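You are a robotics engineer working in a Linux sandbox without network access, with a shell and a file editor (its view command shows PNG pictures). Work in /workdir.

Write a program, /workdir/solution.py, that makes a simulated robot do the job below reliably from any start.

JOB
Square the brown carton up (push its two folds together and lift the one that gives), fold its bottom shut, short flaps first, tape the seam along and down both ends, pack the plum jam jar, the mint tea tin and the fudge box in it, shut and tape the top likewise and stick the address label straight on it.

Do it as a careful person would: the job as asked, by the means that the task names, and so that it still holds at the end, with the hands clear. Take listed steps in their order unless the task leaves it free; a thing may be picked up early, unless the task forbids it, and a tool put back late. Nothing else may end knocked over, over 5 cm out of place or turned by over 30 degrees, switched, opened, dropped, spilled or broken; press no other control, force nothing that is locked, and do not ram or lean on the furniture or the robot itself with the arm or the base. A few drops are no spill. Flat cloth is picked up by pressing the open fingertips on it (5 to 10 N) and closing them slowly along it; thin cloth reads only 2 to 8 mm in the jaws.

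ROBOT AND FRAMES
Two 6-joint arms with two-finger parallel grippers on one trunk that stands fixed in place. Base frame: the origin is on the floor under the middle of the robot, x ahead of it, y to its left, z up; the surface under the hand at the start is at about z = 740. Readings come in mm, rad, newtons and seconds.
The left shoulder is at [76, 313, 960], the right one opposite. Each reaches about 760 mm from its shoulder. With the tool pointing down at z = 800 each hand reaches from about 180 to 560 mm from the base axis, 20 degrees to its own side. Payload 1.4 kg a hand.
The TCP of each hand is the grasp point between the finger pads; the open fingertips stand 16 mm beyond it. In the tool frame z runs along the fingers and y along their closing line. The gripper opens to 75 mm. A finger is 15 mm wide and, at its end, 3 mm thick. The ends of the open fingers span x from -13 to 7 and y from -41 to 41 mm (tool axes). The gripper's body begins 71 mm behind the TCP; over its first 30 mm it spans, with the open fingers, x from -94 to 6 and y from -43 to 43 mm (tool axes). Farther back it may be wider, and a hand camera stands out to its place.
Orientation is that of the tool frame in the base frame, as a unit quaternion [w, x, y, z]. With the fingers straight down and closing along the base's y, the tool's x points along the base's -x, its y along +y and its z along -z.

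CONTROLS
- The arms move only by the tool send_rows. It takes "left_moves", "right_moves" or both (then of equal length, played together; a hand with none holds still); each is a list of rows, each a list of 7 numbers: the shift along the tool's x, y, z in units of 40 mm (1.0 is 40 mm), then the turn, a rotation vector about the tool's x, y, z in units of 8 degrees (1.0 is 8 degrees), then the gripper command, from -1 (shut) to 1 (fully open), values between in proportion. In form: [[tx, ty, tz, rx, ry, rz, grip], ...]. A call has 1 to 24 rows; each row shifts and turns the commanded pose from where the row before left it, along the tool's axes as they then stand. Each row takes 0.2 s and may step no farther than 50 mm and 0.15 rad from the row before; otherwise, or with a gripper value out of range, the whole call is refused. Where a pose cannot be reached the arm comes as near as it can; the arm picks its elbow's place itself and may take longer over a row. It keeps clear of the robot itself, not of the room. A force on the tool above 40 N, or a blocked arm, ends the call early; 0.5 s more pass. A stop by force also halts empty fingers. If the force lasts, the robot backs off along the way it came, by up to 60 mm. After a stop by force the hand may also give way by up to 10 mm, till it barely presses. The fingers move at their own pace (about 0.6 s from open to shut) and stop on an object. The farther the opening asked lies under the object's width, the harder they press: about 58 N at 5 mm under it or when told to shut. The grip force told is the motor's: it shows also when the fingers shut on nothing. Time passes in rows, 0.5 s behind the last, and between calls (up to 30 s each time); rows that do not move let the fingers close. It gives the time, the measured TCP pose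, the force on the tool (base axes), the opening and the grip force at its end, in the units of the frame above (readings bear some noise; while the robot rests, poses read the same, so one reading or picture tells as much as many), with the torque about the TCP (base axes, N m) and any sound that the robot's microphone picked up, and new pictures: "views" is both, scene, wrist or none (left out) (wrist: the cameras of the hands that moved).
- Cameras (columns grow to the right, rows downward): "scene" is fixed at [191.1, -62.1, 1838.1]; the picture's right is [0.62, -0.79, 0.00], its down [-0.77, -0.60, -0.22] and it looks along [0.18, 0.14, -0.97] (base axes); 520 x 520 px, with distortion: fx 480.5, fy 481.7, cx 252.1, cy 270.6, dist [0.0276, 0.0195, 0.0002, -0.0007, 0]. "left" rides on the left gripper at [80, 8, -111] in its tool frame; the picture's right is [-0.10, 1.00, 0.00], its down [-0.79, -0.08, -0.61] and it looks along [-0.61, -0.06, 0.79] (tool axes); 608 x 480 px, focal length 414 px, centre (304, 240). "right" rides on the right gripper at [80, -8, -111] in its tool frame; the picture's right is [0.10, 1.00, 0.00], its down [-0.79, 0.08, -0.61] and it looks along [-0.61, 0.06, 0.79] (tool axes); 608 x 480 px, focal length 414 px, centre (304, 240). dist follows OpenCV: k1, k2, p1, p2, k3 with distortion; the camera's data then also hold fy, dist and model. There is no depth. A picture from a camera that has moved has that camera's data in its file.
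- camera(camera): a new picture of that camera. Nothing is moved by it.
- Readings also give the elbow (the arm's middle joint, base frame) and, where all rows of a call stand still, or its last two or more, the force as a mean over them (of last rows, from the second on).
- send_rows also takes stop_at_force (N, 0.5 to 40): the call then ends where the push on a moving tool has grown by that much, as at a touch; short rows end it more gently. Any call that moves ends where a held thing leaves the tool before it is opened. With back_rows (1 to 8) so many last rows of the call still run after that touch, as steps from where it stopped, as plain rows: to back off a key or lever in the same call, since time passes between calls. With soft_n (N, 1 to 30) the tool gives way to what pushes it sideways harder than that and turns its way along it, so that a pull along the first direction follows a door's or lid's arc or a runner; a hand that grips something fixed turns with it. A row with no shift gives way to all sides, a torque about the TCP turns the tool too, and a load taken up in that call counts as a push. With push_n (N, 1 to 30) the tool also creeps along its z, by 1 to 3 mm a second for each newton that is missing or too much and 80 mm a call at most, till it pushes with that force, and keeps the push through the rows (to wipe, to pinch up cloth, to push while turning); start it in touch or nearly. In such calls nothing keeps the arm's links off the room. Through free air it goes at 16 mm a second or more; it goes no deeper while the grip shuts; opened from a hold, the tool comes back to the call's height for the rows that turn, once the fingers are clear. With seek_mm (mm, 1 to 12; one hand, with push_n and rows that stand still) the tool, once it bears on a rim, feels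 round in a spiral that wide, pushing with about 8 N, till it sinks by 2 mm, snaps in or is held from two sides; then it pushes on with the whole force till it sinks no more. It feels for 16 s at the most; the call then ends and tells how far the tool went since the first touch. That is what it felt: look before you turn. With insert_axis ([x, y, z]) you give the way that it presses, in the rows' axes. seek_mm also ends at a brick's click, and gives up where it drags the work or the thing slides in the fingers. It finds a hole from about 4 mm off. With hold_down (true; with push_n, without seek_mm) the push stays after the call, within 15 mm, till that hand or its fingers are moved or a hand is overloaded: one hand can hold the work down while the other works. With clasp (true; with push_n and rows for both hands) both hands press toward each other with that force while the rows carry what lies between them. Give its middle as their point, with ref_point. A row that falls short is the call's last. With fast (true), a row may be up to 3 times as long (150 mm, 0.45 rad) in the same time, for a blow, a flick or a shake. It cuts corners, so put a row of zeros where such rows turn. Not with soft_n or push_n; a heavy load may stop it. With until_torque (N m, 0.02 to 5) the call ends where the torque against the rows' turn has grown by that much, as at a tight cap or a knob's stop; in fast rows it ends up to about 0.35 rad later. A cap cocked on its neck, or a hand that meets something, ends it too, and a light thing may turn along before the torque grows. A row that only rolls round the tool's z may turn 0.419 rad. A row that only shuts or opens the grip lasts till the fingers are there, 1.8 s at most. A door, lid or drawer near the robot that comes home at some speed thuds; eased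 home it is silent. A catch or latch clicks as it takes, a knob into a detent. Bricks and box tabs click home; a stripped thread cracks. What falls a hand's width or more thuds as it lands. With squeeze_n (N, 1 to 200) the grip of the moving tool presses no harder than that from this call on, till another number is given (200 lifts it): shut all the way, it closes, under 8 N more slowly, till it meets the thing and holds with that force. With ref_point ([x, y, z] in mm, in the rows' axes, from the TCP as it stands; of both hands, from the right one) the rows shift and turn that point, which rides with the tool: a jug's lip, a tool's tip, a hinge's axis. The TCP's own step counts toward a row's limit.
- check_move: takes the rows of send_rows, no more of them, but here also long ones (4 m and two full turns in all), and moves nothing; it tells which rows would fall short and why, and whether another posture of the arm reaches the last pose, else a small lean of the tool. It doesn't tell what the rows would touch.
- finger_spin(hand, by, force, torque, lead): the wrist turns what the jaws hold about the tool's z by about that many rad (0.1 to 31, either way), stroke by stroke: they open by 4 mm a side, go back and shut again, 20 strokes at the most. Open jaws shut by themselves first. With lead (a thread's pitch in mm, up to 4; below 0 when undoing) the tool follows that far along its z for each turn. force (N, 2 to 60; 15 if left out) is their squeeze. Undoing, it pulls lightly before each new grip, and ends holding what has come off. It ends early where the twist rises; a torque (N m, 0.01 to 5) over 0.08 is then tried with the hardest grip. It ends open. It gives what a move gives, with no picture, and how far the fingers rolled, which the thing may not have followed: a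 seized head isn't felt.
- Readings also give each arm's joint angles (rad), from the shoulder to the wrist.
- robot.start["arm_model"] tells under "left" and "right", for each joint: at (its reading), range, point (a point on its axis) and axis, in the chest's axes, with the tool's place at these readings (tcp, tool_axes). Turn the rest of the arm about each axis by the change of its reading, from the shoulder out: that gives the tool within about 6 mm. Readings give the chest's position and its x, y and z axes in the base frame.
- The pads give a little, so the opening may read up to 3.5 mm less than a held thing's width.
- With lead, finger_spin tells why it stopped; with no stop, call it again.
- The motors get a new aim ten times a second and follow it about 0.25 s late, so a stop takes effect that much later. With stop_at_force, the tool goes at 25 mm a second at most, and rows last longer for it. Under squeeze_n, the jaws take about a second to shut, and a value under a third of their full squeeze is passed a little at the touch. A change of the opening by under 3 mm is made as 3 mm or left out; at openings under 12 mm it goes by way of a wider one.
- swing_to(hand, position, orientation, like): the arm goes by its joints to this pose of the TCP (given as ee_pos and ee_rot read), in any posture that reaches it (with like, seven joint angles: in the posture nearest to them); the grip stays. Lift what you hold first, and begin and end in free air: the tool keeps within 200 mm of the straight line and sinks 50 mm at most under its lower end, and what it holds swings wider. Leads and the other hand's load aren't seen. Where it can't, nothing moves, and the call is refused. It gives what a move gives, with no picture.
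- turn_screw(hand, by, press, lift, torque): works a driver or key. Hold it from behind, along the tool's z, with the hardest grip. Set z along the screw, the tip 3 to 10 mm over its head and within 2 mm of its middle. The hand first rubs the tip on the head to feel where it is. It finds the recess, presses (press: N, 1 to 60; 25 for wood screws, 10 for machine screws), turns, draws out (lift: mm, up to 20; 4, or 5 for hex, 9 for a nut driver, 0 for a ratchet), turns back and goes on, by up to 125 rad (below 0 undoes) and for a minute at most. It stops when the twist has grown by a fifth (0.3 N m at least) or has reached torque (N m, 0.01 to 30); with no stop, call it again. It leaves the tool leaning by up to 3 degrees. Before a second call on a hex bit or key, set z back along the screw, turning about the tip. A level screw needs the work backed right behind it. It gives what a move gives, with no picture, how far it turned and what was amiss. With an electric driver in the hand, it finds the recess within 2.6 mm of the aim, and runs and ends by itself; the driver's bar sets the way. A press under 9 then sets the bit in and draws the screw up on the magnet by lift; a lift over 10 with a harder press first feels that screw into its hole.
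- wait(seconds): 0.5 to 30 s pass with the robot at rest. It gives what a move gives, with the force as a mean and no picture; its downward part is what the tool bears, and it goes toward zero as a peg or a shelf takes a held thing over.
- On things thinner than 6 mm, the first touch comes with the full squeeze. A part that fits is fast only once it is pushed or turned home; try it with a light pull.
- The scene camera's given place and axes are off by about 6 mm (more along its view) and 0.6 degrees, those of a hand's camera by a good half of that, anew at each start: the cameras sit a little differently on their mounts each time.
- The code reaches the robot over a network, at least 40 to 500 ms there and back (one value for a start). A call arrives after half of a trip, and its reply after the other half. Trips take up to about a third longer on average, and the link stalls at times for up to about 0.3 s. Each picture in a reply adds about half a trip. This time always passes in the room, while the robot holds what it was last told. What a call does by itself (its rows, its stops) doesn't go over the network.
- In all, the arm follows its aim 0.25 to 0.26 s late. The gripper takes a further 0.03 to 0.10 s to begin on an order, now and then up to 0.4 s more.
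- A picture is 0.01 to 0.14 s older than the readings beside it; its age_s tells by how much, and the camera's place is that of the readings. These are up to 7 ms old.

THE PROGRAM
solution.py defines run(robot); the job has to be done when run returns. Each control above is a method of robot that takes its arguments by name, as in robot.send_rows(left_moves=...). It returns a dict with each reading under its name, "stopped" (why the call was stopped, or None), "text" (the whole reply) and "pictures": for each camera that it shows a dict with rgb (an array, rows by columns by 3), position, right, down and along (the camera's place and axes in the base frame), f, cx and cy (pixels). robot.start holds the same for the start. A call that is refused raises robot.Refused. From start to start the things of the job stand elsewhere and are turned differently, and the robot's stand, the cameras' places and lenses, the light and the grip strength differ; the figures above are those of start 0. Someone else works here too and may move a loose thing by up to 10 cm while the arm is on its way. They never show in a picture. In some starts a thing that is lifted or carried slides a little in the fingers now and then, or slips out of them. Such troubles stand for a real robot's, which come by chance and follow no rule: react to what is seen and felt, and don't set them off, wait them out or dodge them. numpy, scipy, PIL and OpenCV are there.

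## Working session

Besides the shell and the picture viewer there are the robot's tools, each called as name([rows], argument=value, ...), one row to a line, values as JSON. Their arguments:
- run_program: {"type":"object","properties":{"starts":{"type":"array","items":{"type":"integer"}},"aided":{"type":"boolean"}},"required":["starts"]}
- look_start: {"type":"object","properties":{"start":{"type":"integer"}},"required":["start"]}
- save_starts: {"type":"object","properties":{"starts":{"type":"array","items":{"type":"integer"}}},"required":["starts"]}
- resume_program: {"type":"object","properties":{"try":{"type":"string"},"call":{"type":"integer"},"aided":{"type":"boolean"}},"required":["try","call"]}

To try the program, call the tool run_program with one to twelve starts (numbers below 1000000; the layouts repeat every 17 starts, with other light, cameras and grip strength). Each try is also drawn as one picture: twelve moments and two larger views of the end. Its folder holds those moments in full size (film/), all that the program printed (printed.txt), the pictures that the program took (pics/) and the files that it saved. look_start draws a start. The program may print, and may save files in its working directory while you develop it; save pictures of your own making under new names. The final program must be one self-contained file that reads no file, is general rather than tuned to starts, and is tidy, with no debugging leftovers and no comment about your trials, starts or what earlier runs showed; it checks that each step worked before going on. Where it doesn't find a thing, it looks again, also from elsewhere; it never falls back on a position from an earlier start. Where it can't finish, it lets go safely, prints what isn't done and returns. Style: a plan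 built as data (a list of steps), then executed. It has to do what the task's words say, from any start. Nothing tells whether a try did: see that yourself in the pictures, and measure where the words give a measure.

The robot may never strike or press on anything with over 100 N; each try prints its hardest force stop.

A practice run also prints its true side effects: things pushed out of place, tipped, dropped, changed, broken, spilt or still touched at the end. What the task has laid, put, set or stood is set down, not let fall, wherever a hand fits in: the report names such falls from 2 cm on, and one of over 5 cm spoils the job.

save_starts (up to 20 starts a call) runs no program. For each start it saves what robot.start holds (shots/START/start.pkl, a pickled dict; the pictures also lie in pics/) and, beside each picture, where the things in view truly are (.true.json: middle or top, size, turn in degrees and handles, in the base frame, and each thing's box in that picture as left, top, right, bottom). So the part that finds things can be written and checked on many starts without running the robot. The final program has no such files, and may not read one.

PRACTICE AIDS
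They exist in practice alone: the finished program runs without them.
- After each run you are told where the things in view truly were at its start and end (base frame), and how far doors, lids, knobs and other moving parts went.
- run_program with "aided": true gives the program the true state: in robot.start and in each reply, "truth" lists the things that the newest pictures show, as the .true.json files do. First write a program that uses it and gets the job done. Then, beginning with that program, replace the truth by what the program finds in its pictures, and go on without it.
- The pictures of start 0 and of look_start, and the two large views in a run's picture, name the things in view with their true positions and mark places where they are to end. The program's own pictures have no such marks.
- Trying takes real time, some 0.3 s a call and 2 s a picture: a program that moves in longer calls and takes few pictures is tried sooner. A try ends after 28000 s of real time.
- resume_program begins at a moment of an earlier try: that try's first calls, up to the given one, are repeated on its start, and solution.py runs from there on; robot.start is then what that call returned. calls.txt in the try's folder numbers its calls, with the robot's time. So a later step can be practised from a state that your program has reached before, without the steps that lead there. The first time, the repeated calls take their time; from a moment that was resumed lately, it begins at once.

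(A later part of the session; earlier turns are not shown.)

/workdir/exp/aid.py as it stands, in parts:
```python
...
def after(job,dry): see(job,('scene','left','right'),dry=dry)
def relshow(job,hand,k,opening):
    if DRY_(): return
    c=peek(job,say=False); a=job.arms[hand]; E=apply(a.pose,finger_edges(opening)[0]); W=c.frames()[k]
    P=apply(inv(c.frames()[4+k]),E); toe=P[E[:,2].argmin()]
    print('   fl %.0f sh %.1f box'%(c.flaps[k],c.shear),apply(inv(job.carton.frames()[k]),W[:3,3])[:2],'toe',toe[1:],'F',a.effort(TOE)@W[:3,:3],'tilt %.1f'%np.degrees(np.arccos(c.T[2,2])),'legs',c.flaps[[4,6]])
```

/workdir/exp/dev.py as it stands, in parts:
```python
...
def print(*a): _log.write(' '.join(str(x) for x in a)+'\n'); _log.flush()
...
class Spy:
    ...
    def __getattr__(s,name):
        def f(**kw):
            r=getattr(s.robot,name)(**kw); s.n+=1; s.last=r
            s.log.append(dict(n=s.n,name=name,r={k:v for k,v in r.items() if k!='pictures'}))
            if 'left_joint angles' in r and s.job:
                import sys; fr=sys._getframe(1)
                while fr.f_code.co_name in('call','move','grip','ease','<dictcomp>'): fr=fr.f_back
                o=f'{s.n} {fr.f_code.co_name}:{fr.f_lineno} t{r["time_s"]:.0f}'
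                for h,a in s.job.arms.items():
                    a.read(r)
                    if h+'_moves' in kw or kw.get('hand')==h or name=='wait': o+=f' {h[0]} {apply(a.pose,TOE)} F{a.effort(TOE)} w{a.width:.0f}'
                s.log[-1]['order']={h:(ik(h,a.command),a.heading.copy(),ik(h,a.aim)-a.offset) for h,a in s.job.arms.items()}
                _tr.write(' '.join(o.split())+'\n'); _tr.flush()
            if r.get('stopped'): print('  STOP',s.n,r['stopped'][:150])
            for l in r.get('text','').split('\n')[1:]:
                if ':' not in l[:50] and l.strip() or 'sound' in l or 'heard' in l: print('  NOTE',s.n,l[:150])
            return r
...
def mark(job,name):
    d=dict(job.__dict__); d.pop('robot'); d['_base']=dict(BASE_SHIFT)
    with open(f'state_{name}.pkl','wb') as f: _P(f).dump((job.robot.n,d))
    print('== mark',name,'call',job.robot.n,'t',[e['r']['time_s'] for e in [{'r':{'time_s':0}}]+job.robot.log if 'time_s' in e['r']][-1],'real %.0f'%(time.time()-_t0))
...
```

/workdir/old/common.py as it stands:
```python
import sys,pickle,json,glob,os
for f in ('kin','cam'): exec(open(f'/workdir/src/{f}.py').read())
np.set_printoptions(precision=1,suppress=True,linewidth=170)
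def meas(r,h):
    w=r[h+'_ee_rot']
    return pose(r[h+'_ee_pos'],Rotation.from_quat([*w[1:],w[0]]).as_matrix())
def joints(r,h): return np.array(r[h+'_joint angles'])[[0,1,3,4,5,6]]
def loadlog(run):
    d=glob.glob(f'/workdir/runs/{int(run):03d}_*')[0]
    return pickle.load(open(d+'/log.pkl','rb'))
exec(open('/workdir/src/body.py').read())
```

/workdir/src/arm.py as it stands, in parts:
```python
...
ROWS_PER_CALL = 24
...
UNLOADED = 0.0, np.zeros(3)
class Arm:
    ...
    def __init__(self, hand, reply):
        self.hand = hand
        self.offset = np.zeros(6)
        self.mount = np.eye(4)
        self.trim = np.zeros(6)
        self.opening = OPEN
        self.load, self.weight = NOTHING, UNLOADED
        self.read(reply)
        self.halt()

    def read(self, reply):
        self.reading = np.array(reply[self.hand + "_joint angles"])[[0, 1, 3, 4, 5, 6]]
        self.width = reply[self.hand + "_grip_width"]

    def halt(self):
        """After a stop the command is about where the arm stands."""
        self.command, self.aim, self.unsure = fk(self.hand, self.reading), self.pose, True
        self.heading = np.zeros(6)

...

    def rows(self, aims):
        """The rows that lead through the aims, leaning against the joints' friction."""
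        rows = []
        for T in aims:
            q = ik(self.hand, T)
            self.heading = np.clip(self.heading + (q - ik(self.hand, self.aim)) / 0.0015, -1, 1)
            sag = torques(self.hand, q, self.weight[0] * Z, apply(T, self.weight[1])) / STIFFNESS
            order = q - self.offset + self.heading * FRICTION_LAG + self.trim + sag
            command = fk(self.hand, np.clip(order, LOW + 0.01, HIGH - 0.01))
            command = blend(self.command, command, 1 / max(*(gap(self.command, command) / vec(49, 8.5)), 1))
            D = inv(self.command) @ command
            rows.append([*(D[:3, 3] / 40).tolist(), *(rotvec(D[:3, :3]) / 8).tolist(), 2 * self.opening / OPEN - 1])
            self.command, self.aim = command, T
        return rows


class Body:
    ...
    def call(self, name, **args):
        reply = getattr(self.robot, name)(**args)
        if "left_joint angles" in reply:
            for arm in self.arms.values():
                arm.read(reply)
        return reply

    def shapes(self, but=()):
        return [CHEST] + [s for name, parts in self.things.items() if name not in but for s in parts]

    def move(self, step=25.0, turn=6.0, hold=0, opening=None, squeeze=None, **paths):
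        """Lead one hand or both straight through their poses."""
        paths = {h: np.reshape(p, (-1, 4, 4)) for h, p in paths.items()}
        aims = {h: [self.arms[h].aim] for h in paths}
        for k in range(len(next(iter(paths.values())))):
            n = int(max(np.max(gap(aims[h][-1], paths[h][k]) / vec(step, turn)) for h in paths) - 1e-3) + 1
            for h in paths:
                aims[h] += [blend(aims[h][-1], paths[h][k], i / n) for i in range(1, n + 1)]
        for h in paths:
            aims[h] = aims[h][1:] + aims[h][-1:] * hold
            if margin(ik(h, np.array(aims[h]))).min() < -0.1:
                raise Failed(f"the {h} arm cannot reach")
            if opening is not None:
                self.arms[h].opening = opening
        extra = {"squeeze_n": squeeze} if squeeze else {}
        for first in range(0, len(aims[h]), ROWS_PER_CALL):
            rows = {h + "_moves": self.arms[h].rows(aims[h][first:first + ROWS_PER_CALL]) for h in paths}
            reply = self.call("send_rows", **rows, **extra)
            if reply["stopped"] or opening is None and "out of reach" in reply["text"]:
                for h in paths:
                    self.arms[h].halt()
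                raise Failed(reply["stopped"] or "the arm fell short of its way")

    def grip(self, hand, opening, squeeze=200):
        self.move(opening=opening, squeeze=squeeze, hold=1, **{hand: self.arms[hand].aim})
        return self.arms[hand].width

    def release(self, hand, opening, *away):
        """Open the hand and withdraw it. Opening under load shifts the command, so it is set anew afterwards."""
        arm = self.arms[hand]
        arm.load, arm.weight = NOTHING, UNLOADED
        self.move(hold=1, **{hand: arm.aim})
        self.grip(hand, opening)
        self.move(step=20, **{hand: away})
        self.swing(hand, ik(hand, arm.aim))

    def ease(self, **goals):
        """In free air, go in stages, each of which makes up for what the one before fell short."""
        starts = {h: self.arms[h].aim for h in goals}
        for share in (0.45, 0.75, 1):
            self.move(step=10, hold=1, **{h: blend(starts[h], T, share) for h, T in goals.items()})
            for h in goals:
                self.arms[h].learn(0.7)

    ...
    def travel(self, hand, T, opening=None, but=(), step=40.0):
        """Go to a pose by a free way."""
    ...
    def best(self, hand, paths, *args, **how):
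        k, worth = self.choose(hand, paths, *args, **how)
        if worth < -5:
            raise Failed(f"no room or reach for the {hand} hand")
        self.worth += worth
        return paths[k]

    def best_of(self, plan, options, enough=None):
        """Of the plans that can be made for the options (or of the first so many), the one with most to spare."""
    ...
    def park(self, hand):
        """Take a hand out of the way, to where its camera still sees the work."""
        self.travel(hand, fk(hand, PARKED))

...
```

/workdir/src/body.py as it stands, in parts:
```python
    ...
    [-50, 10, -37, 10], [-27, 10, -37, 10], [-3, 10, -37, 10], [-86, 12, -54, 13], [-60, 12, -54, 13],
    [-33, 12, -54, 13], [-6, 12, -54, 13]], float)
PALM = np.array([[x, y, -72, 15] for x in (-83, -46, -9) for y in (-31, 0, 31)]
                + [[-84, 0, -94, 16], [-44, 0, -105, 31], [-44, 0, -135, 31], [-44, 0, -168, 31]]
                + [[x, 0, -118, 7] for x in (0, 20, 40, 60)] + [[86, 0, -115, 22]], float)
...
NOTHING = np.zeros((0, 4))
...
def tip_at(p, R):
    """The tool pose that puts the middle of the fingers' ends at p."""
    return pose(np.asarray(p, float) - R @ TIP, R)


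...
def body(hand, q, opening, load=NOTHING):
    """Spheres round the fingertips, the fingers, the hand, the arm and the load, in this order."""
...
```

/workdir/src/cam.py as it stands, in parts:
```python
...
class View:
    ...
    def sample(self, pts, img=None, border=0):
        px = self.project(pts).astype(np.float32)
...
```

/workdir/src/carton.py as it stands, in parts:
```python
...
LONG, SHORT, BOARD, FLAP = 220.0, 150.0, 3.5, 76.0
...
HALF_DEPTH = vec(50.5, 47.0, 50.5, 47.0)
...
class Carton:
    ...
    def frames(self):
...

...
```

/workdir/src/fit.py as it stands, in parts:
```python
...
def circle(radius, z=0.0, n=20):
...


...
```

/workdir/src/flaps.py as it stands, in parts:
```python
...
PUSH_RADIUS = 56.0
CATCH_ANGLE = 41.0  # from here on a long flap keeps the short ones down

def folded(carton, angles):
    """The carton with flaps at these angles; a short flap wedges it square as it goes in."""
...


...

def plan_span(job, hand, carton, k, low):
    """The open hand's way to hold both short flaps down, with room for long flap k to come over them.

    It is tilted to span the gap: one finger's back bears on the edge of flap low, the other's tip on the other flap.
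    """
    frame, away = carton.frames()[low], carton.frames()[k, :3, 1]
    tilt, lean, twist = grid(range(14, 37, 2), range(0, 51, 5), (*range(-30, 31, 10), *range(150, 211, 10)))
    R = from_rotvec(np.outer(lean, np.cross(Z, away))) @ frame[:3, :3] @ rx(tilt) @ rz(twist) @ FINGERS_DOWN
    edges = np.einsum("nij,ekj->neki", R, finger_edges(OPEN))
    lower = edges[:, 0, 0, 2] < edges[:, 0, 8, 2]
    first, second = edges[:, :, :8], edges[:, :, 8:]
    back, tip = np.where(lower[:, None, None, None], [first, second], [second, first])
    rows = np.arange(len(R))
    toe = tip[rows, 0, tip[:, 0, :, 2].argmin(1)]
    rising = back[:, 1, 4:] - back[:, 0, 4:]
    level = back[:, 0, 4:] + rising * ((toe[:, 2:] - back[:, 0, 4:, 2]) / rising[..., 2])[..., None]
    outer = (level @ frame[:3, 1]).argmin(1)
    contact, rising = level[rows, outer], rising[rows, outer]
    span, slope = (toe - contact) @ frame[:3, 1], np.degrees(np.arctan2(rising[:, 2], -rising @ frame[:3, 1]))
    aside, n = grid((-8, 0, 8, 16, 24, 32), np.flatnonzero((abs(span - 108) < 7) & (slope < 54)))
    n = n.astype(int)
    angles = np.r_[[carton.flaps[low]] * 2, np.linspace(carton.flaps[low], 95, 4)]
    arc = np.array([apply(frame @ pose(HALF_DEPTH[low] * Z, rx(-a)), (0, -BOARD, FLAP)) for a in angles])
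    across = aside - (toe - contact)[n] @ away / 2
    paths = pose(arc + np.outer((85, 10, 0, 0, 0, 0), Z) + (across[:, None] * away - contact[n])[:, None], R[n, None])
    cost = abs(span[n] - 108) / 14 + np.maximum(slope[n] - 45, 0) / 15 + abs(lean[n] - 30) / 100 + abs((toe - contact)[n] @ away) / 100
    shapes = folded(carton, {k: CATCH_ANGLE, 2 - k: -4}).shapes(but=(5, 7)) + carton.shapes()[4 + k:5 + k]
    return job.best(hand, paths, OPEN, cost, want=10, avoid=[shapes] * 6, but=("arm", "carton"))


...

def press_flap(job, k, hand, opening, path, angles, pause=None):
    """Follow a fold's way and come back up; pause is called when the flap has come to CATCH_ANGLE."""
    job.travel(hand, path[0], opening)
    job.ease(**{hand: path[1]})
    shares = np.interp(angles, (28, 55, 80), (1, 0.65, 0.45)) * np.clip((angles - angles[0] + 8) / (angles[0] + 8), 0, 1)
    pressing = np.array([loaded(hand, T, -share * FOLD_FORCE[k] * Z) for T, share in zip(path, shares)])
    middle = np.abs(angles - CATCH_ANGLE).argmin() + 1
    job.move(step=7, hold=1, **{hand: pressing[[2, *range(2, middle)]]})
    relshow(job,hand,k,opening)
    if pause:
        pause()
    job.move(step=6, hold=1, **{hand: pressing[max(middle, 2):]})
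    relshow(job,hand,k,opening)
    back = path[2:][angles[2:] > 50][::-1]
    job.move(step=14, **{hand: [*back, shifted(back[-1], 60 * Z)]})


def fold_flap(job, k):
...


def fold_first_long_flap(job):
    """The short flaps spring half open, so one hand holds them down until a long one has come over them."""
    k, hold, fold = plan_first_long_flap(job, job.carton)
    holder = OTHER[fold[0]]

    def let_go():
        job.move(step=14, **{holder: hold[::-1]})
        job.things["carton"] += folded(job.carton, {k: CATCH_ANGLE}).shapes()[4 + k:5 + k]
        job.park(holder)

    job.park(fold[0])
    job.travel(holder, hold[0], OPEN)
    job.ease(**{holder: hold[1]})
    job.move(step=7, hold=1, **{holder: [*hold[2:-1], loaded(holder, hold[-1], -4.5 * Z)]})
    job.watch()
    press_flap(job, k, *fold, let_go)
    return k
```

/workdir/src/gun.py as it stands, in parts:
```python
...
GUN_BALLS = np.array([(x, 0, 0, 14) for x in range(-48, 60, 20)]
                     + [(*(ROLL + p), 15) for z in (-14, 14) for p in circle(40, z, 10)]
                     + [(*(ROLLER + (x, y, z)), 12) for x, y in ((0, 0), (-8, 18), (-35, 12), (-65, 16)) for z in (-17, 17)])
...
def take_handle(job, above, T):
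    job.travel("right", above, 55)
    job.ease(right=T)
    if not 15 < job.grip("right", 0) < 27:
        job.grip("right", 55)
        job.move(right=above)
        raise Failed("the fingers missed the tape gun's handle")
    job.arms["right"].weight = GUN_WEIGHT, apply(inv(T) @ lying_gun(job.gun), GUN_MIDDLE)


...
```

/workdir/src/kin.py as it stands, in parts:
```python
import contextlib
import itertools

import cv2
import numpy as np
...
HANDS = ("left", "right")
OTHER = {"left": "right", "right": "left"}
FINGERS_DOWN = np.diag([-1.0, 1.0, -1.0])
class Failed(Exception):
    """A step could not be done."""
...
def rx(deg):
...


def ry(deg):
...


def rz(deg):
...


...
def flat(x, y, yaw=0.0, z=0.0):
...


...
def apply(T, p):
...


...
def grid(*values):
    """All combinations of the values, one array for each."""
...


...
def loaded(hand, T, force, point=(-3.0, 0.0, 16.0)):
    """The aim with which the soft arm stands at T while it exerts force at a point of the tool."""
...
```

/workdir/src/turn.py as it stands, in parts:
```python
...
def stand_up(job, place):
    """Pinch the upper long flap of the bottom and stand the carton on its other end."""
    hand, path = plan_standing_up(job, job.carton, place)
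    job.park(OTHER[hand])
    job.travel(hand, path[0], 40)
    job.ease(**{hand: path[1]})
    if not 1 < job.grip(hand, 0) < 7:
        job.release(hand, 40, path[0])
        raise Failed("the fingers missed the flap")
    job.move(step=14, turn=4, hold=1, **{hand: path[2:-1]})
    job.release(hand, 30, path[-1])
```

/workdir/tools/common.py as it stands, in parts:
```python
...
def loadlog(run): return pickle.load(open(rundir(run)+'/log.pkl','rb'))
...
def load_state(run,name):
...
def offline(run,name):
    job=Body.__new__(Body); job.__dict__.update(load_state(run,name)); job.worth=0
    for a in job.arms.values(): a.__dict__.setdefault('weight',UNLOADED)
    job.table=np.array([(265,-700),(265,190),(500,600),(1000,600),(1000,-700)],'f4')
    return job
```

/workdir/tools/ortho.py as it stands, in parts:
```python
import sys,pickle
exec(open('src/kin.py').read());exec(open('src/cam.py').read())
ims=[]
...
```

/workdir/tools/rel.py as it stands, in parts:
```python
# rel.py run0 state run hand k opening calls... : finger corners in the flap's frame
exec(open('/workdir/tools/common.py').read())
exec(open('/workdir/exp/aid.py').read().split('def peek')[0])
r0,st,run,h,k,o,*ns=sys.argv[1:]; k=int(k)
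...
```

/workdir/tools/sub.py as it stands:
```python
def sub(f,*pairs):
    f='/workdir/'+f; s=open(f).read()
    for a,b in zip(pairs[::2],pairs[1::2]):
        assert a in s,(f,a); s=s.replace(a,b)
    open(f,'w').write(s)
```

```bash
cd /workdir && cp src/flaps.py old/flaps_span.py && python3 - <<'E'
import sys; sys.path.insert(0,'tools')
from sub import sub
sub('src/arm.py',
'''    def rows(self, aims):
        """The rows that lead through the aims, leaning against the joints' friction."""
        rows = []
        for T in aims:
''','''    def rows(self, aims, openings):
        """The rows that lead through the aims, leaning against the joints' friction."""
        rows = []
        for T, self.opening in zip(aims, openings):
''',
'''    def move(self, step=25.0, turn=6.0, hold=0, opening=None, squeeze=None, **paths):
        """Lead one hand or both straight through their poses."""''',
'''    def move(self, step=25.0, turn=6.0, hold=0, opening=None, ramp=False, squeeze=None, **paths):
        """Lead one hand or both straight through their poses; with ramp the opening changes in step with them."""''',
'''        for h in paths:
            aims[h] = aims[h][1:] + aims[h][-1:] * hold
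''','''        openings = {}
        for h in paths:
            shares = np.minimum(np.arange(1, len(aims[h]) + hold) / (len(aims[h]) - 1 if ramp else 1), 1)
            openings[h] = self.arms[h].opening + shares * (0 if opening is None else opening - self.arms[h].opening)
            aims[h] = aims[h][1:] + aims[h][-1:] * hold
''',
'''            if opening is not None:
                self.arms[h].opening = opening
''','',
'''self.arms[h].rows(aims[h][first:first + ROWS_PER_CALL])''','''self.arms[h].rows(aims[h][first:first + ROWS_PER_CALL], openings[h][first:].tolist())''')
sub('src/body.py',
'''    [-33, 12, -54, 13], [-6, 12, -54, 13]], float)''','''    [-33, 12, -54, 13], [-6, 12, -54, 13], [3, 20, -54, 5], [3, 15, -38, 4]], float)''',
'''+ [[-84, 0, -94, 16],''','''+ [[x, y, -62, 6] for x in (-90, 2) for y in (-39, 39)] + [[-84, 0, -94, 16],''')
s=open('src/flaps.py').read()
a=s.index('def plan_span'); b=s.index('def press_flap')
s=s[:a]+'''def plan_crease(job, hand, carton, k):
    """The jaws go down astride a short wall, the inner finger taking the flap along, and pinch the fold."""
    along, slant, side, tilt = grid(range(-45, 46, 15), range(-50, 51, 10), (0, 180), (-8, 0, 8))
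    R = rx(tilt) @ ry(slant) @ rz(side) @ FINGERS_DOWN
    astride = (STRADDLE - BOARD) / 2 - 8
    way = np.array([(0, astride, 85), (0, astride, 42), (0, astride, -CREASE_DEPTH), (0, 3, -CREASE_DEPTH)])
    paths = carton.frames()[k] @ tip_at(way + HALF_DEPTH[k] * Z + along[:, None, None] * X, R[:, None])
    cost = abs(along) / 150 + abs(slant) / 100 + abs(tilt) / 16
    return hand, job.best(hand, paths, STRADDLE, cost, want=18, avoid=[carton.shapes(but=(k, 4 + k))] * 4, but=("arm", "carton"))


'''+s[b:]
a=s.index('def fold_first_long_flap')
s=s[:a]+'''def crease_flap(job, k):
    """A flap springs back by nearly half, so one that is pinched flat against its wall stays shut."""
    hand, path = job.best_of(lambda hand: plan_crease(job, hand, job.carton, k), zip(HANDS))
    job.park(OTHER[hand])
    job.travel(hand, path[0], STRADDLE)
    job.ease(**{hand: path[1]})
    job.move(step=8, hold=1, **{hand: loaded(hand, path[2], -2 * Z)})
    relshow(job,hand,k,STRADDLE)
    job.move(step=4, hold=1, opening=14, ramp=True, squeeze=20, **{hand: path[3]})
    relshow(job,hand,k,14)
    job.move(step=4, hold=1, opening=STRADDLE, ramp=True, **{hand: path[2]})
    relshow(job,hand,k,STRADDLE)
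    job.move(step=14, **{hand: path[0]})
'''
s=s.replace('CATCH_ANGLE = 41.0','STRADDLE, CREASE_DEPTH = 50.0, 32.0\nCATCH_ANGLE = 41.0')
open('src/flaps.py','w').write(s)
E
cat > exp/t2.py <<'E'
RESUME=('43','flap1')
def main(job):
    for k in (1,3):
        crease_flap(job,k); after(job,folded(job.carton,{k:87})); mark(job,f'crease{k}')
        if job.carton.flaps[k]<75: return
    for k in (0,2):
        fold_flap(job,k); after(job,folded(job.carton,{k:50})); mark(job,f'long{k}')
        if job.carton.flaps[k]<30: return
E
time tools/b exp/t2.py 10
```

```text
resume 043_start10 call 166

real	0m3.060s
user	0m2.:00s
sys	0m0.220s
```

resume_program(try="043_start10", call=166, aided=true)

```text
start 10: the program ran to its end; ended at 368 s after 30 calls; force stops 0; side effects: none; picture: runs/044_start10/film.png
truly, at the start (base frame, mm): brown carton middle [449.0, 54.0, 742.0], turned -93.0 degrees; plum jam jar middle [568.0, 406.0, 778.0], turned -66.0 degrees; brown carton inside top [404.0, 57.0, 818.0], turned -93.0 degrees; mint tea tin middle [611.0, 310.0, 779.0], turned -66.0 degrees; fudge box middle [513.0, 320.0, 764.0], turned -64.0 degrees; address label middle [485.0, -311.0, 815.0], turned -96.0 degrees; brown carton back bottom flap middle [352.0, -91.0, 751.0], turned to 0.0 degrees (shut 90.0, open 0.0); brown carton back wall middle [441.0, -95.0, 751.0], turned to 178.0 degrees (shut 90.0, open 0.0); brown carton front bottom flap middle [360.0, 59.0, 742.0], turned to 0.0 degrees (shut 90.0, open 0.0); brown carton left bottom flap middle [366.0, 94.0, 748.0], turned to 0.0 degrees (shut 90.0, open 0.0); brown carton left wall middle [451.0, 89.0, 748.0], turned to 2.0 degrees (shut 90.0, open 0.0); brown carton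 back top flap middle [530.0, -100.0, 751.0], turned to 0.0 degrees (shut 90.0, open 0.0); brown carton front top flap middle [538.0, 50.0, 742.0], turned to 0.0 degrees (shut 90.0, open 0.0); brown carton left top flap middle [536.0, 85.0, 748.0], turned to 0.0 degrees (shut 90.0, open 0.0); label feeder middle [511.0, -314.0, 777.0], turned -96.0 degrees
truly, at the end (base frame, mm): brown carton middle [390.0, -32.0, 866.0], turned -38.0 degrees; plum jam jar middle [568.0, 406.0, 778.0], turned -66.0 degrees; brown carton inside top [437.0, 28.0, 911.0], turned -38.0 degrees; mint tea tin middle [611.0, 310.0, 779.0], turned -66.0 degrees; fudge box middle [513.0, 320.0, 764.0], turned -64.0 degrees; address label middle [485.0, -311.0, 815.0], turned -96.0 degrees; brown carton left bottom flap middle [375.0, 74.0, 935.0], turned to 55.6 degrees (shut 90.0, open 0.0); brown carton front bottom flap middle [389.0, -33.0, 955.0], turned to -1.1 degrees (shut 90.0, open 0.0); brown carton left wall middle [351.0, 95.0, 866.0], turned to 87.4 degrees (shut 90.0, open 0.0); brown carton back bottom flap middle [490.0, 87.0, 955.0], turned to -2.6 degrees (shut 90.0, open 0.0); brown carton right bottom flap middle [499.0, -18.0, 920.0], turned to 79.7 degrees (shut 90.0, open 0.0); brown carton back wall middle [489.0, 85.0, 866.0], turned to 92.6 degrees (shut 90.0, open 0.0); brown carton left top flap middle [351.0, 94.0, 782.0], turned to 1.3 degrees (shut 90.0, open 0.0); brown carton front top flap middle [390.0, -32.0, 778.0], turned to 1.2 degrees (shut 90.0, open 0.0); brown carton right wall middle [528.0, -42.0, 866.0], turned to 87.4 degrees (shut 90.0, open 0.0); brown carton back top flap middle [488.0, 85.0, 778.0], turned to 0.6 degrees (shut 90.0,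 open 0.0)
truly, parts that move: brown carton back bottom flap turns from 90 (shut) to 0 (open) degrees: 0 at the start, -2.6 to 0 on the way, -2.6 at the end; brown carton back wall turns from 90 (shut) to 0 (open) degrees: 178 at the start, 92.5 to 178 on the way, 92.6 at the end; brown carton front bottom flap turns from 90 (shut) to 0 (open) degrees: 0 at the start, -3.2 to 0.2 on the way, -1.1 at the end; brown carton left bottom flap turns from 90 (shut) to 0 (open) degrees: 0 at the start, 0 to 107.1 on the way, 55.6 at the end; brown carton left wall turns from 90 (shut) to 0 (open) degrees: 2 at the start, 2 to 87.5 on the way, 87.4 at the end; brown carton back top flap turns from 90 (shut) to 0 (open) degrees: 0 at the start, -1.4 to 2 on the way, 0.6 at the end; brown carton front top flap turns from 90 (shut) to 0 (open) degrees: 0 at the start, -0.1 to 7.3 on the way, 1.2 at the end; brown carton left top flap turns from 90 (shut) to 0 (open) degrees: 0 at the start, 0 to 1.4 on the way, 1.3 at the end
```

```bash
cd /workdir && cat runs/044*/out.txt; tail -16 runs/044*/trace.txt
```

```text
   fl 124 sh 87.3 box [ 1.2 -4.5] toe [28.3 10.6] F [ 1.1 -0.7 -4.3] tilt 0.1 legs [-0.1  1.5]
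   fl 154 sh 87.4 box [1.8 0.2] toe [17.6 24. ] F [ 0.8 -0.8 -1.9] tilt 0.1 legs [-0.1  1.3]
   fl 127 sh 87.4 box [ 1.7 -1.6] toe [27.7  9.8] F [ 0.2 -0.6 -1.7] tilt 0.1 legs [-0.1  1.3]
   181 T [437.8  33.2 866.3] z [  0.   0. 100.] x [ 79. -61.  -0.] sh 87.4 fl [-1 91 -2 55  0  0  1  1]
== mark crease1 call 181 t 347.4 real 75
   fl 79 sh 87.4 box [10.2  0.2] toe [-1.3 -5.2] F [  1.3   4.6 -15.8] tilt 0.2 legs [ 7.3 -1.4]
   fl 79 sh 87.4 box [11.7  6.6] toe [-2.8  4.5] F [  0.9   3.5 -14.2] tilt 0.1 legs [ 6.  -1.3]
   fl 78 sh 87.4 box [11.1  9.9] toe [-1.5 -6.6] F [  0.8   3.7 -13.9] tilt 0.1 legs [ 4.3 -0.8]
   196 T [439.3  26.5 866.2] z [  0.  -0. 100.] x [ 79. -61.  -0.] sh 87.4 fl [-1 79 -2 55  1  0  0  1]
== mark crease3 call 196 t 367.5 real 100
169 crease_flap:1418 t335 r [509.3 -25.1 974.3] F[ 0.2 0.1 -0.2] w50
170 crease_flap:1418 t336 r [508. -24.6 960.3] F[-0.4 -0.4 0.3] w50
171 crease_flap:1418 t337 r [510.4 -24.5 952.8] F[-0.2 -0.1 -0.4] w50
172 crease_flap:1419 t340 r [511.1 -20. 885.6] F[ 1.2 0.4 -4.3] w50
174 crease_flap:1421 t343 r [520.5 -26.4 885.6] F[ 1.1 0.1 -1.9] w21
176 crease_flap:1423 t345 r [512.1 -17.2 886.9] F[ 0.6 -0.2 -1.7] w50
178 crease_flap:1425 t347 r [507.3 -23.7 996. ] F[ 0.7 0.3 -0.5] w50
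182 travel:621 t351 r [ 316.9 -305.3 1034.6] F[-1.1 -1.3 2.4] w50
183 travel:621 t355 l [327.2 52. 998.9] F[ 0.6 -0.6 -0.5] w50
184 crease_flap:1418 t356 l [327.7 51.6 978.5] F[ 0.1 -0.1 0.1] w50
185 crease_flap:1418 t358 l [328.1 50.4 968.1] F[ 0.1 -0.1 -0.5] w50
186 crease_flap:1418 t359 l [328.7 50.2 958.1] F[-0. -0.2 -0.3] w50
187 crease_flap:1419 t362 l [326.7 38.3 920. ] F[ 2.7 -3.9 -15.8] w50
189 crease_flap:1421 t363 l [325.4 39.5 920.3] F[ 2.1 -2.9 -14.2] w33
191 crease_flap:1423 t365 l [333.2 32.3 921.1] F[ 2.3 -2.9 -13.9] w49
193 crease_flap:1425 t368 l [325.2 50.7 998.9] F[ 0.1 0.5 -0.4] w50
```

```bash
cd /workdir && python3 - <<'E'
exec(open('tools/common.py').read())
for e in loadlog(44)[5:12]:
    r=e['r']; print(e['n'],e['name'],r.get('time_s'),r.get('right_grip_width'),r.get('right_grip_force'),r.get('text','')[:100].replace('\n','|'))
E
```

```text
172 send_rows 340.2 50.2 0.0 time_s: 340.2|left_ee_pos: [287.9, 309.5, 1037.5]|left_ee_rot: [0.36, 0.354, 0.848, -0.162]|left_con
173 camera None None None taken
174 send_rows 342.9 21.0 4.5 time_s: 342.9|left_ee_pos: [287.9, 309.5, 1037.6]|left_ee_rot: [0.36, 0.354, 0.848, -0.162]|left_con
175 camera None None None taken
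176 send_rows 344.7 50.0 0.0 time_s: 344.7|left_ee_pos: [288.0, 309.6, 1037.6]|left_ee_rot: [0.36, 0.354, 0.848, -0.162]|left_con
177 camera None None None taken
178 send_rows 347.4 50.0 0.1 time_s: 347.4|left_ee_pos: [288.0, 309.6, 1037.9]|left_ee_rot: [0.361, 0.354, 0.847, -0.161]|left_co
```

```bash
cd /workdir && python3 - <<'E'
import sys; sys.path.insert(0,'tools')
from sub import sub
sub('src/flaps.py','STRADDLE, CREASE_DEPTH = 50.0, 32.0','STRADDLE, CREASE_DEPTH = 64.0, 34.0',
'    astride = (STRADDLE - BOARD) / 2 - 8\n','    astride = 44 - STRADDLE / 2\n',
'(0, 3, -CREASE_DEPTH)])','(0, 2, -CREASE_DEPTH)])',
'job.move(step=4, hold=1, opening=14, ramp=True, squeeze=20,','job.move(step=2, hold=1, opening=14, ramp=True, squeeze=200,',
'job.move(step=4, hold=1, opening=STRADDLE','job.move(step=2.5, hold=1, opening=STRADDLE')
sub('exp/aid.py',"'legs',c.flaps[[4,6]])","'legs',c.flaps[[4,6]],'w',a.width,[e['r'][hand+'_grip_force'] for e in job.robot.log if 'left_grip_force' in e['r']][-1])")
E
time tools/b exp/t2.py 10
```

```text
resume 043_start10 call 166

real	0m3.420s
user	0m3.171s
sys	0m0.210s
```

resume_program(try="043_start10", call=166, aided=true)

```text
start 10: the program ran to its end; ended at 364 s after 23 calls; force stops 0; side effects: pk carton left is still touched; pk carton left bottom is still touched; picture: runs/045_start10/film.png
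truly, at the start (base frame, mm): brown carton middle [449.0, 54.0, 742.0], turned -93.0 degrees; plum jam jar middle [568.0, 406.0, 778.0], turned -66.0 degrees; brown carton inside top [404.0, 57.0, 818.0], turned -93.0 degrees; mint tea tin middle [611.0, 310.0, 779.0], turned -66.0 degrees; fudge box middle [513.0, 320.0, 764.0], turned -64.0 degrees; address label middle [485.0, -311.0, 815.0], turned -96.0 degrees; brown carton back bottom flap middle [352.0, -91.0, 751.0], turned to 0.0 degrees (shut 90.0, open 0.0); brown carton back wall middle [441.0, -95.0, 751.0], turned to 178.0 degrees (shut 90.0, open 0.0); brown carton front bottom flap middle [360.0, 59.0, 742.0], turned to 0.0 degrees (shut 90.0, open 0.0); brown carton left bottom flap middle [366.0, 94.0, 748.0], turned to 0.0 degrees (shut 90.0, open 0.0); brown carton left wall middle [451.0, 89.0, 748.0], turned to 2.0 degrees (shut 90.0, open 0.0); brown carton back top flap middle [530.0, -100.0, 751.0], turned to 0.0 degrees (shut 90.0, open 0.0); brown carton front top flap middle [538.0, 50.0, 742.0], turned to 0.0 degrees (shut 90.0, open 0.0); brown carton left top flap middle [536.0, 85.0, 748.0], turned to 0.0 degrees (shut 90.0, open 0.0); label feeder middle [511.0, -314.0, 777.0], turned -96.0 degrees
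truly, at the end (base frame, mm): brown carton middle [392.0, -33.0, 866.0], turned -37.0 degrees; plum jam jar middle [568.0, 406.0, 778.0], turned -66.0 degrees; brown carton inside top [438.0, 29.0, 911.0], turned -37.0 degrees; mint tea tin middle [611.0, 310.0, 779.0], turned -66.0 degrees; fudge box middle [513.0, 320.0, 764.0], turned -64.0 degrees; address label middle [485.0, -311.0, 815.0], turned -96.0 degrees; brown carton left bottom flap middle [361.0, 86.0, 877.0], turned to 161.3 degrees (shut 90.0, open 0.0); brown carton left wall middle [351.0, 94.0, 866.0], turned to 87.5 degrees (shut 90.0, open 0.0); brown carton left top flap middle [352.0, 93.0, 782.0], turned to 1.3 degrees (shut 90.0, open 0.0); brown carton front bottom flap middle [392.0, -34.0, 955.0], turned to -1.4 degrees (shut 90.0, open 0.0); brown carton front top flap middle [392.0, -33.0, 778.0], turned to 0.3 degrees (shut 90.0, open 0.0); brown carton back wall middle [489.0, 86.0, 866.0], turned to 92.5 degrees (shut 90.0, open 0.0); brown carton back bottom flap middle [490.0, 88.0, 955.0], turned to -2.6 degrees (shut 90.0, open 0.0); brown carton right bottom flap middle [501.0, -16.0, 914.0], turned to 88.2 degrees (shut 90.0, open 0.0); brown carton back top flap middle [489.0, 86.0, 778.0], turned to 1.0 degrees (shut 90.0, open 0.0); brown carton right wall middle [530.0, -40.0, 866.0], turned to 87.5 degrees (shut 90.0, open 0.0)
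truly, parts that move: brown carton back bottom flap turns from 90 (shut) to 0 (open) degrees: 0 at the start, -2.6 to 0 on the way, -2.6 at the end; brown carton back wall turns from 90 (shut) to 0 (open) degrees: 178 at the start, 92.5 to 178 on the way, 92.5 at the end; brown carton front bottom flap turns from 90 (shut) to 0 (open) degrees: 0 at the start, -1.5 to 0 on the way, -1.4 at the end; brown carton left bottom flap turns from 90 (shut) to 0 (open) degrees: 0 at the start, 0 to 161.4 on the way, 161.3 at the end; brown carton left wall turns from 90 (shut) to 0 (open) degrees: 2 at the start, 2 to 87.5 on the way, 87.5 at the end; brown carton back top flap turns from 90 (shut) to 0 (open) degrees: 0 at the start, 0 to 1.4 on the way, 1 at the end; brown carton front top flap turns from 90 (shut) to 0 (open) degrees: 0 at the start, -0.1 to 0.3 on the way, 0.3 at the end; brown carton left top flap turns from 90 (shut) to 0 (open) degrees: 0 at the start, 0 to 1.4 on the way, 1.3 at the end
```

```bash
cd /workdir && cat $(tools/last)/out.txt
```

```text
   fl 123 sh 87.3 box [0.1 0. ] toe [41.1  1.5] F [ 1.2 -0.3 -4.3] tilt 0.1 legs [-0.1  1.4] w 64.0 0.1
   fl 165 sh 86.8 box [-0.8  3.5] toe [16.5 32.5] F [ 0.2 -0.2 -0.6] tilt 0.1 legs [-0.1  1.4] w 12.6 3.4
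   fl 128 sh 86.8 box [ 0.2 -2.3] toe [42.1  9.9] F [-0.5 -0.   0. ] tilt 0.1 legs [-0.1  1.3] w 63.6 0.1
   181 T [439.9  31.1 866.2] z [  0.  -0. 100.] x [ 81. -59.  -0.] sh 87.4 fl [ -1 101  -2  55   0   0   1   1]
== mark crease1 call 181 t 347.8 real 24
   fl 118 sh 87.4 box [ 0.3 -0.2] toe [39.2  1.1] F [ 0.1 -0.7 -2.1] tilt 0.2 legs [0.  1.2] w 63.6 0.0
  STOP 189 stopped in row 5 (left hand): the held thing left the tool; the commanded pose is now the measured one
Traceback (most recent call last):
  File "solution.py", line 1489, in run
    try: main(job)
         ~~~~^^^^^
  File "solution.py", line 1564, in main
    crease_flap(job,k); after(job,folded(job.carton,{k:87})); mark(job,f'crease{k}')
    ~~~~~~~~~~~^^^^^^^
  File "solution.py", line 1421, in crease_flap
    job.move(step=2, hold=1, opening=14, ramp=True, squeeze=200, **{hand: path[3]})
    ~~~~~~~~^^^^^^^^^^^^^^^^^^^^^^^^^^^^^^^^^^^^^^^^^^^^^^^^^^^^^^^^^^^^^^^^^^^^^^^
  File "solution.py", line 561, in move
    raise Failed(reply["stopped"] or "the arm fell short of its way")
<run_path>.Failed: stopped in row 5 (left hand): the held thing left the tool; the commanded pose is now the measured one
```

```bash
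cd /workdir && python3 - <<'E'
import sys; sys.path.insert(0,'tools')
from sub import sub
s=open('src/arm.py').read()
a=s.index('        for first in range(0, len(aims[h]), ROWS_PER_CALL):'); b=s.index('    def grip(')
s=s[:a]+'''        done = 0
        while done < len(aims[h]):
            rows = {h + "_moves": self.arms[h].rows(aims[h][done:done + ROWS_PER_CALL], openings[h][done:].tolist()) for h in paths}
            reply, played = self.call("send_rows", **rows, **extra), ROWS_PER_CALL
            if reply["stopped"] or opening is None and "out of reach" in reply["text"]:
                for h in paths:
                    self.arms[h].halt()
                brushed = re.search(r"row (\\d+).*left the tool", reply["stopped"] or "")
                if not brushed or any(self.arms[h].holds for h in paths):
                    raise Failed(reply["stopped"] or "the arm fell short of its way")
                played = int(brushed[1])
            done += played

    def grasp(self, hand, narrowest, widest, what, away, squeeze=200):
        """Shut the hand on a thing of a known width; having missed it, open and go away."""
        arm, opening = self.arms[hand], self.arms[hand].opening
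        if not narrowest < self.grip(hand, 0, squeeze) < widest:
            self.release(hand, opening, away)
            raise Failed(f"the fingers missed {what}")
        arm.holds = True

'''+s[b:]
open('src/arm.py','w').write(s)
sub('src/arm.py','self.load, self.weight = NOTHING, UNLOADED\n        self.read','self.holds, self.load, self.weight = False, NOTHING, UNLOADED\n        self.read',
'arm.load, arm.weight = NOTHING, UNLOADED','arm.holds, arm.load, arm.weight = False, NOTHING, UNLOADED')
sub('src/kin.py','import itertools\n','import itertools\nimport re\n')
sub('src/gun.py','''    if not 15 < job.grip("right", 0) < 27:
        job.grip("right", 55)
        job.move(right=above)
        raise Failed("the fingers missed the tape gun's handle")
''','''    job.grasp("right", 15, 27, "the tape gun's handle", above)
''')
sub('src/turn.py','''    if not 1 < job.grip(hand, 0) < 7:
        job.release(hand, 40, path[0])
        raise Failed("the fingers missed the flap")
''','''    job.grasp(hand, 1, 7, "the flap", path[0])
''')
sub('exp/dev.py',"a.__dict__.setdefault('weight',UNLOADED)","a.__dict__.setdefault('weight',UNLOADED); a.__dict__.setdefault('holds',False)")
sub('tools/common.py',"a.__dict__.setdefault('weight',UNLOADED)","a.__dict__.setdefault('weight',UNLOADED); a.__dict__.setdefault('holds',False)")
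sub('exp/dev.py',"('call','move','grip','ease','<dictcomp>')","('call','move','grip','grasp','ease','<dictcomp>')")
sub('exp/t2.py',"RESUME=('43','flap1')","RESUME=('45','crease1')","for k in (1,3):","for k in (3,):")
E
grep -n "grip(" src/square.py; time tools/b exp/t2.py 10
```

```text
resume 045_start10 call 181

real	0m3.757s
user	0m3.045s
sys	0m0.209s
```

resume_program(try="045_start10", call=181, aided=true)

```text
start 10: the program ran to its end; ended at 414 s after 42 calls; force stops 0; side effects: none; picture: runs/046_start10/film.png
truly, at the start (base frame, mm): brown carton middle [449.0, 54.0, 742.0], turned -93.0 degrees; plum jam jar middle [568.0, 406.0, 778.0], turned -66.0 degrees; brown carton inside top [404.0, 57.0, 818.0], turned -93.0 degrees; mint tea tin middle [611.0, 310.0, 779.0], turned -66.0 degrees; fudge box middle [513.0, 320.0, 764.0], turned -64.0 degrees; address label middle [485.0, -311.0, 815.0], turned -96.0 degrees; brown carton back bottom flap middle [352.0, -91.0, 751.0], turned to 0.0 degrees (shut 90.0, open 0.0); brown carton back wall middle [441.0, -95.0, 751.0], turned to 178.0 degrees (shut 90.0, open 0.0); brown carton front bottom flap middle [360.0, 59.0, 742.0], turned to 0.0 degrees (shut 90.0, open 0.0); brown carton left bottom flap middle [366.0, 94.0, 748.0], turned to 0.0 degrees (shut 90.0, open 0.0); brown carton left wall middle [451.0, 89.0, 748.0], turned to 2.0 degrees (shut 90.0, open 0.0); brown carton back top flap middle [530.0, -100.0, 751.0], turned to 0.0 degrees (shut 90.0, open 0.0); brown carton front top flap middle [538.0, 50.0, 742.0], turned to 0.0 degrees (shut 90.0, open 0.0); brown carton left top flap middle [536.0, 85.0, 748.0], turned to 0.0 degrees (shut 90.0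, open 0.0); label feeder middle [511.0, -314.0, 777.0], turned -96.0 degrees
truly, at the end (base frame, mm): brown carton middle [372.0, -34.0, 866.0], turned -41.0 degrees; plum jam jar middle [568.0, 406.0, 778.0], turned -66.0 degrees; brown carton inside top [422.0, 24.0, 911.0], turned -41.0 degrees; mint tea tin middle [611.0, 310.0, 779.0], turned -66.0 degrees; fudge box middle [513.0, 320.0, 764.0], turned -64.0 degrees; address label middle [485.0, -311.0, 815.0], turned -96.0 degrees; brown carton back bottom flap middle [462.0, 61.0, 948.0], turned to 36.0 degrees (shut 90.0, open 0.0); brown carton front bottom flap middle [389.0, -15.0, 946.0], turned to 41.6 degrees (shut 90.0, open 0.0); brown carton right bottom flap middle [482.0, -25.0, 914.0], turned to 88.4 degrees (shut 90.0, open 0.0); brown carton left bottom flap middle [368.0, 69.0, 914.0], turned to 89.0 degrees (shut 90.0, open 0.0); brown carton back wall middle [477.0, 78.0, 866.0], turned to 92.6 degrees (shut 90.0, open 0.0); brown carton right wall middle [510.0, -51.0, 866.0], turned to 87.4 degrees (shut 90.0, open 0.0); brown carton left wall middle [340.0, 95.0, 866.0], turned to 87.4 degrees (shut 90.0, open 0.0); brown carton right top flap middle [509.0, -51.0, 782.0], turned to -0.0 degrees (shut 90.0, open 0.0); brown carton left top flap middle [340.0, 94.0, 782.0], turned to 1.3 degrees (shut 90.0, open 0.0); brown carton front top flap middle [373.0, -33.0, 778.0], turned to 2.0 degrees (shut 90.0, open 0.0)
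truly, parts that move: brown carton back bottom flap turns from 90 (shut) to 0 (open) degrees: 0 at the start, -9.3 to 72.4 on the way, 36 at the end; brown carton back wall turns from 90 (shut) to 0 (open) degrees: 178 at the start, 92.4 to 178 on the way, 92.6 at the end; brown carton front bottom flap turns from 90 (shut) to 0 (open) degrees: 0 at the start, -1.5 to 82.7 on the way, 41.6 at the end; brown carton left bottom flap turns from 90 (shut) to 0 (open) degrees: 0 at the start, 0 to 161.9 on the way, 89 at the end; brown carton left wall turns from 90 (shut) to 0 (open) degrees: 2 at the start, 2 to 87.6 on the way, 87.4 at the end; brown carton back top flap turns from 90 (shut) to 0 (open) degrees: 0 at the start, -3.5 to 1.4 on the way, -3.5 at the end; brown carton front top flap turns from 90 (shut) to 0 (open) degrees: 0 at the start, -0.1 to 4 on the way, 2 at the end; brown carton left top flap turns from 90 (shut) to 0 (open) degrees: 0 at the start, 0 to 1.4 on the way, 1.3 at the end
```

```bash
cd /workdir && cat $(tools/last)/out.txt
```

```text
   fl 119 sh 87.4 box [ 0.3 -0.3] toe [39.3  1.4] F [ 0.3 -0.2 -2.3] tilt 0.1 legs [0.  1.2] w 63.6 0.2
  STOP 189 stopped in row 5 (left hand): the held thing left the tool; the commanded pose is now the measured one
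   fl 162 sh 87.5 box [0.2 0.9] toe [17.3 32. ] F [ 0.  0. -0.] tilt 0.2 legs [0.2 1.1] w 14.9 2.9
   fl 120 sh 87.4 box [-0.9 -3.4] toe [39.5  3.2] F [ 0.  -0.  -0.6] tilt 0.2 legs [0.2 1.1] w 64.0 0.0
   196 T [432.5  33.6 866.1] z [  0.  -0. 100.] x [ 78. -62.  -0.] sh 87.4 fl [-1 88 -2 92  0  0  1  1]
== mark crease3 call 196 t 368.6 real 50
   fl 43 sh 87.4 box [0.3 0.4] toe [-7.8 66.1] F [-0.6 -0.5 -8.8] tilt 0.2 legs [-0.1  1.4] w 29.4 0.1
   fl 83 sh 87.6 box [ 0.3 -0.6] toe [-3.9 59.5] F [-0.5 -0.2 -5.8] tilt 0.2 legs [0.6 0.6] w 29.8 0.0
   210 T [436.9  39.8 866.1] z [  0.  -0. 100.] x [ 78. -62.  -0.] sh 87.4 fl [41 88 -4 89  0  0  1  1]
== mark long0 call 210 t 391.1 real 78
   fl 21 sh 87.4 box [-0.3  6.2] toe [-8.  69.6] F [ -0.3   1.5 -11.2] tilt 0.1 legs [4.  1.1] w 0.0 41.8
   fl 72 sh 87.4 box [-0.4  4.8] toe [-2.5 51.4] F [-0.6 -0.3 -9. ] tilt 0.2 legs [2.8 1.1] w 0.0 41.9
   223 T [424.5  21.9 866.1] z [  0.   0. 100.] x [ 76. -65.  -0.] sh 87.4 fl [41 88 36 89  2  0  1  1]
== mark long2 call 223 t 413.1 real 106
```

```bash
cd /workdir && ls pics | head -50; tail -14 runs/046*/trace.txt; cat tools/ortho.py; cat exp/g2.py
```

```text
all0.png
all1.png
card.png
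hands.png
m.png
m2.png
200 press_flap:1402 t378 l [ 365.9 -45.3 1029.5] F[0.2 0.4 0.3] w30
201 press_flap:1402 t379 l [ 365.3 -44.9 1018.7] F[0.3 0.3 0.5] w30
202 press_flap:1402 t380 l [ 366.5 -44.5 1014.7] F[ 0.5 -0.7 0.2] w30
203 press_flap:1406 t385 l [401.2 0.8 984.9] F[-0.8 0. -8.8] w29
205 press_flap:1410 t388 l [412.9 14.8 943. ] F[-0.5 0.1 -5.8] w30
207 press_flap:1413 t391 l [ 409.1 5. 1039.7] F[-0.9 0.6 -0.9] w30
211 travel:635 t394 r [ 316.2 -309.8 1029.3] F[-0.3 -0.2 1.3] w64
212 travel:635 t399 l [ 502.3 114.8 1032.4] F[-1. -0.4 0.8] w0
213 press_flap:1402 t400 l [ 501.3 115.4 1014.3] F[-0.7 -0.6 0.9] w0
214 press_flap:1402 t401 l [ 500.1 115.2 1008. ] F[ 0.1 -0.4 0.4] w0
215 press_flap:1402 t402 l [499.8 115.6 998.9] F[-0.7 -0.2 0.5] w0
216 press_flap:1406 t407 l [468.5 81.5 986.8] F[ -0.7 -1.3 -11.2] w0
218 press_flap:1410 t410 l [452.3 57.8 936.7] F[ 0.6 -0.1 -9. ] w0
220 press_flap:1413 t413 l [ 462.2 55.5 1030. ] F[-0.6 0.9 -1.2] w0
import sys,pickle
exec(open('src/kin.py').read());exec(open('src/cam.py').read())
ims=[]
S=4
xs=np.arange(1000,-300,-S);ys=np.arange(750,-950,-S)
G=np.stack([*np.meshgrid(xs,ys,indexing='ij'),np.full((len(xs),len(ys)),740.)],-1)
px=lambda x,y:(int((750-y)/S),int((1000-x)/S))
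for s in range(17):
    d=pickle.load(open(f'shots/{s}/start.pkl','rb'))
    im=View(d['pictures']['scene']).sample(G)[...,::-1].copy()
    for y in (300,-300):
        cv2.circle(im,px(60,y),4,(0,0,255),-1);cv2.circle(im,px(60,y),int(520/S),(0,0,255),1)
    for x in range(0,1000,200):
        for y in range(-800,800,200): cv2.circle(im,px(x,y),1,(255,255,255),-1)
    cv2.putText(im,str(s),(10,30),0,1,(0,255,255),2)
    ims.append(im)
ims+=[0*ims[0]]*3
cv2.imwrite('pics/m.png',np.vstack([np.hstack(ims[i*4:i*4+4]) for i in range(5)]))
RESUME=('32','held')
def main(job):
    seam=flat(450,20,135,752); P=apply(inv(TAPING_GRASP),ROLLER)
    L=touch_at(vec(530,160,746),Z,down(-45,50))
    job.travel('left',shifted(L,30*Z),0); job.move(step=8,left=[L,loaded('left',L,-14*Z)])
    def aim(x,z,st,f): return loaded('right',gun_at(seam,x,z,st)@TAPING_GRASP,seam[:3,:3]@vec(f[0],0,f[1]),P)
    def go(*ks):
        job.move(step=6,turn=4,hold=1,right=[aim(*k) for k in ks]); G=job.arms['right'].pose@inv(TAPING_GRASP); r=job.robot.last
        a=job.arms['right']
        print(job.robot.n,ks[-1],apply(inv(seam),apply(G,ROLLER)),'st %.0f'%np.degrees(np.arctan2(-G[2,0],G[2,1])),'F',a.effort(P)@seam[:3,:3],np.array(r['right_contact_force'])@seam[:3,:3])
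    go((-80,35,70,(0,0)),(-80,12.5,70,(0,0)),(-80,12.5,70,(0,-12))); job.call('wait',seconds=2)
    go((-40,12.5,70,(0,-12)))
    go((0,12.5,70,(0,-12))); true_gun(job,'scene')
    go((0,12.5,70,(0,-8)),(0,12.5,120,(0,-8)))
    go((0,12.5,70,(0,-8)),(40,12.5,50,(0,-8)))
    go((80,12.5,20,(0,-8)))
    go((80,12.5,20,(0,0)),(90,60,30,(0,0)))
    if not DRY_():
        job.move(left=shifted(L,50*Z)); job.look_at('left',vec(450,20,750),260,-80,45)
```

```bash
cd /workdir && cat > /tmp/gunortho.py <<'E'
exec(open('/workdir/tools/common.py').read())
d=load_state(19,'survey'); G=flat(380,-511,1,769)
xs=np.arange(-70,270,0.4); ys=np.arange(90,-80,-0.4)
ims=[]
for k in (10,19):
    v=d['views'][k]
    P=np.stack([*np.meshgrid(xs,ys),np.full((len(ys),len(xs)),20.)],-1)
    im=v.sample(apply(G,P))[...,::-1].copy()
    px=lambda x,y:(int((x+70)/.4),int((90-y)/.4))
    for b in GUN_BALLS:
        if b[2]>=0: cv2.circle(im,px(*b[:2]),int(b[3]/.4),(0,255,255),1)
    ims.append(im)
cv2.imwrite('/workdir/pics/m.png',np.vstack(ims))
E
python3 /tmp/gunortho.py
```

```text
(no output)
```

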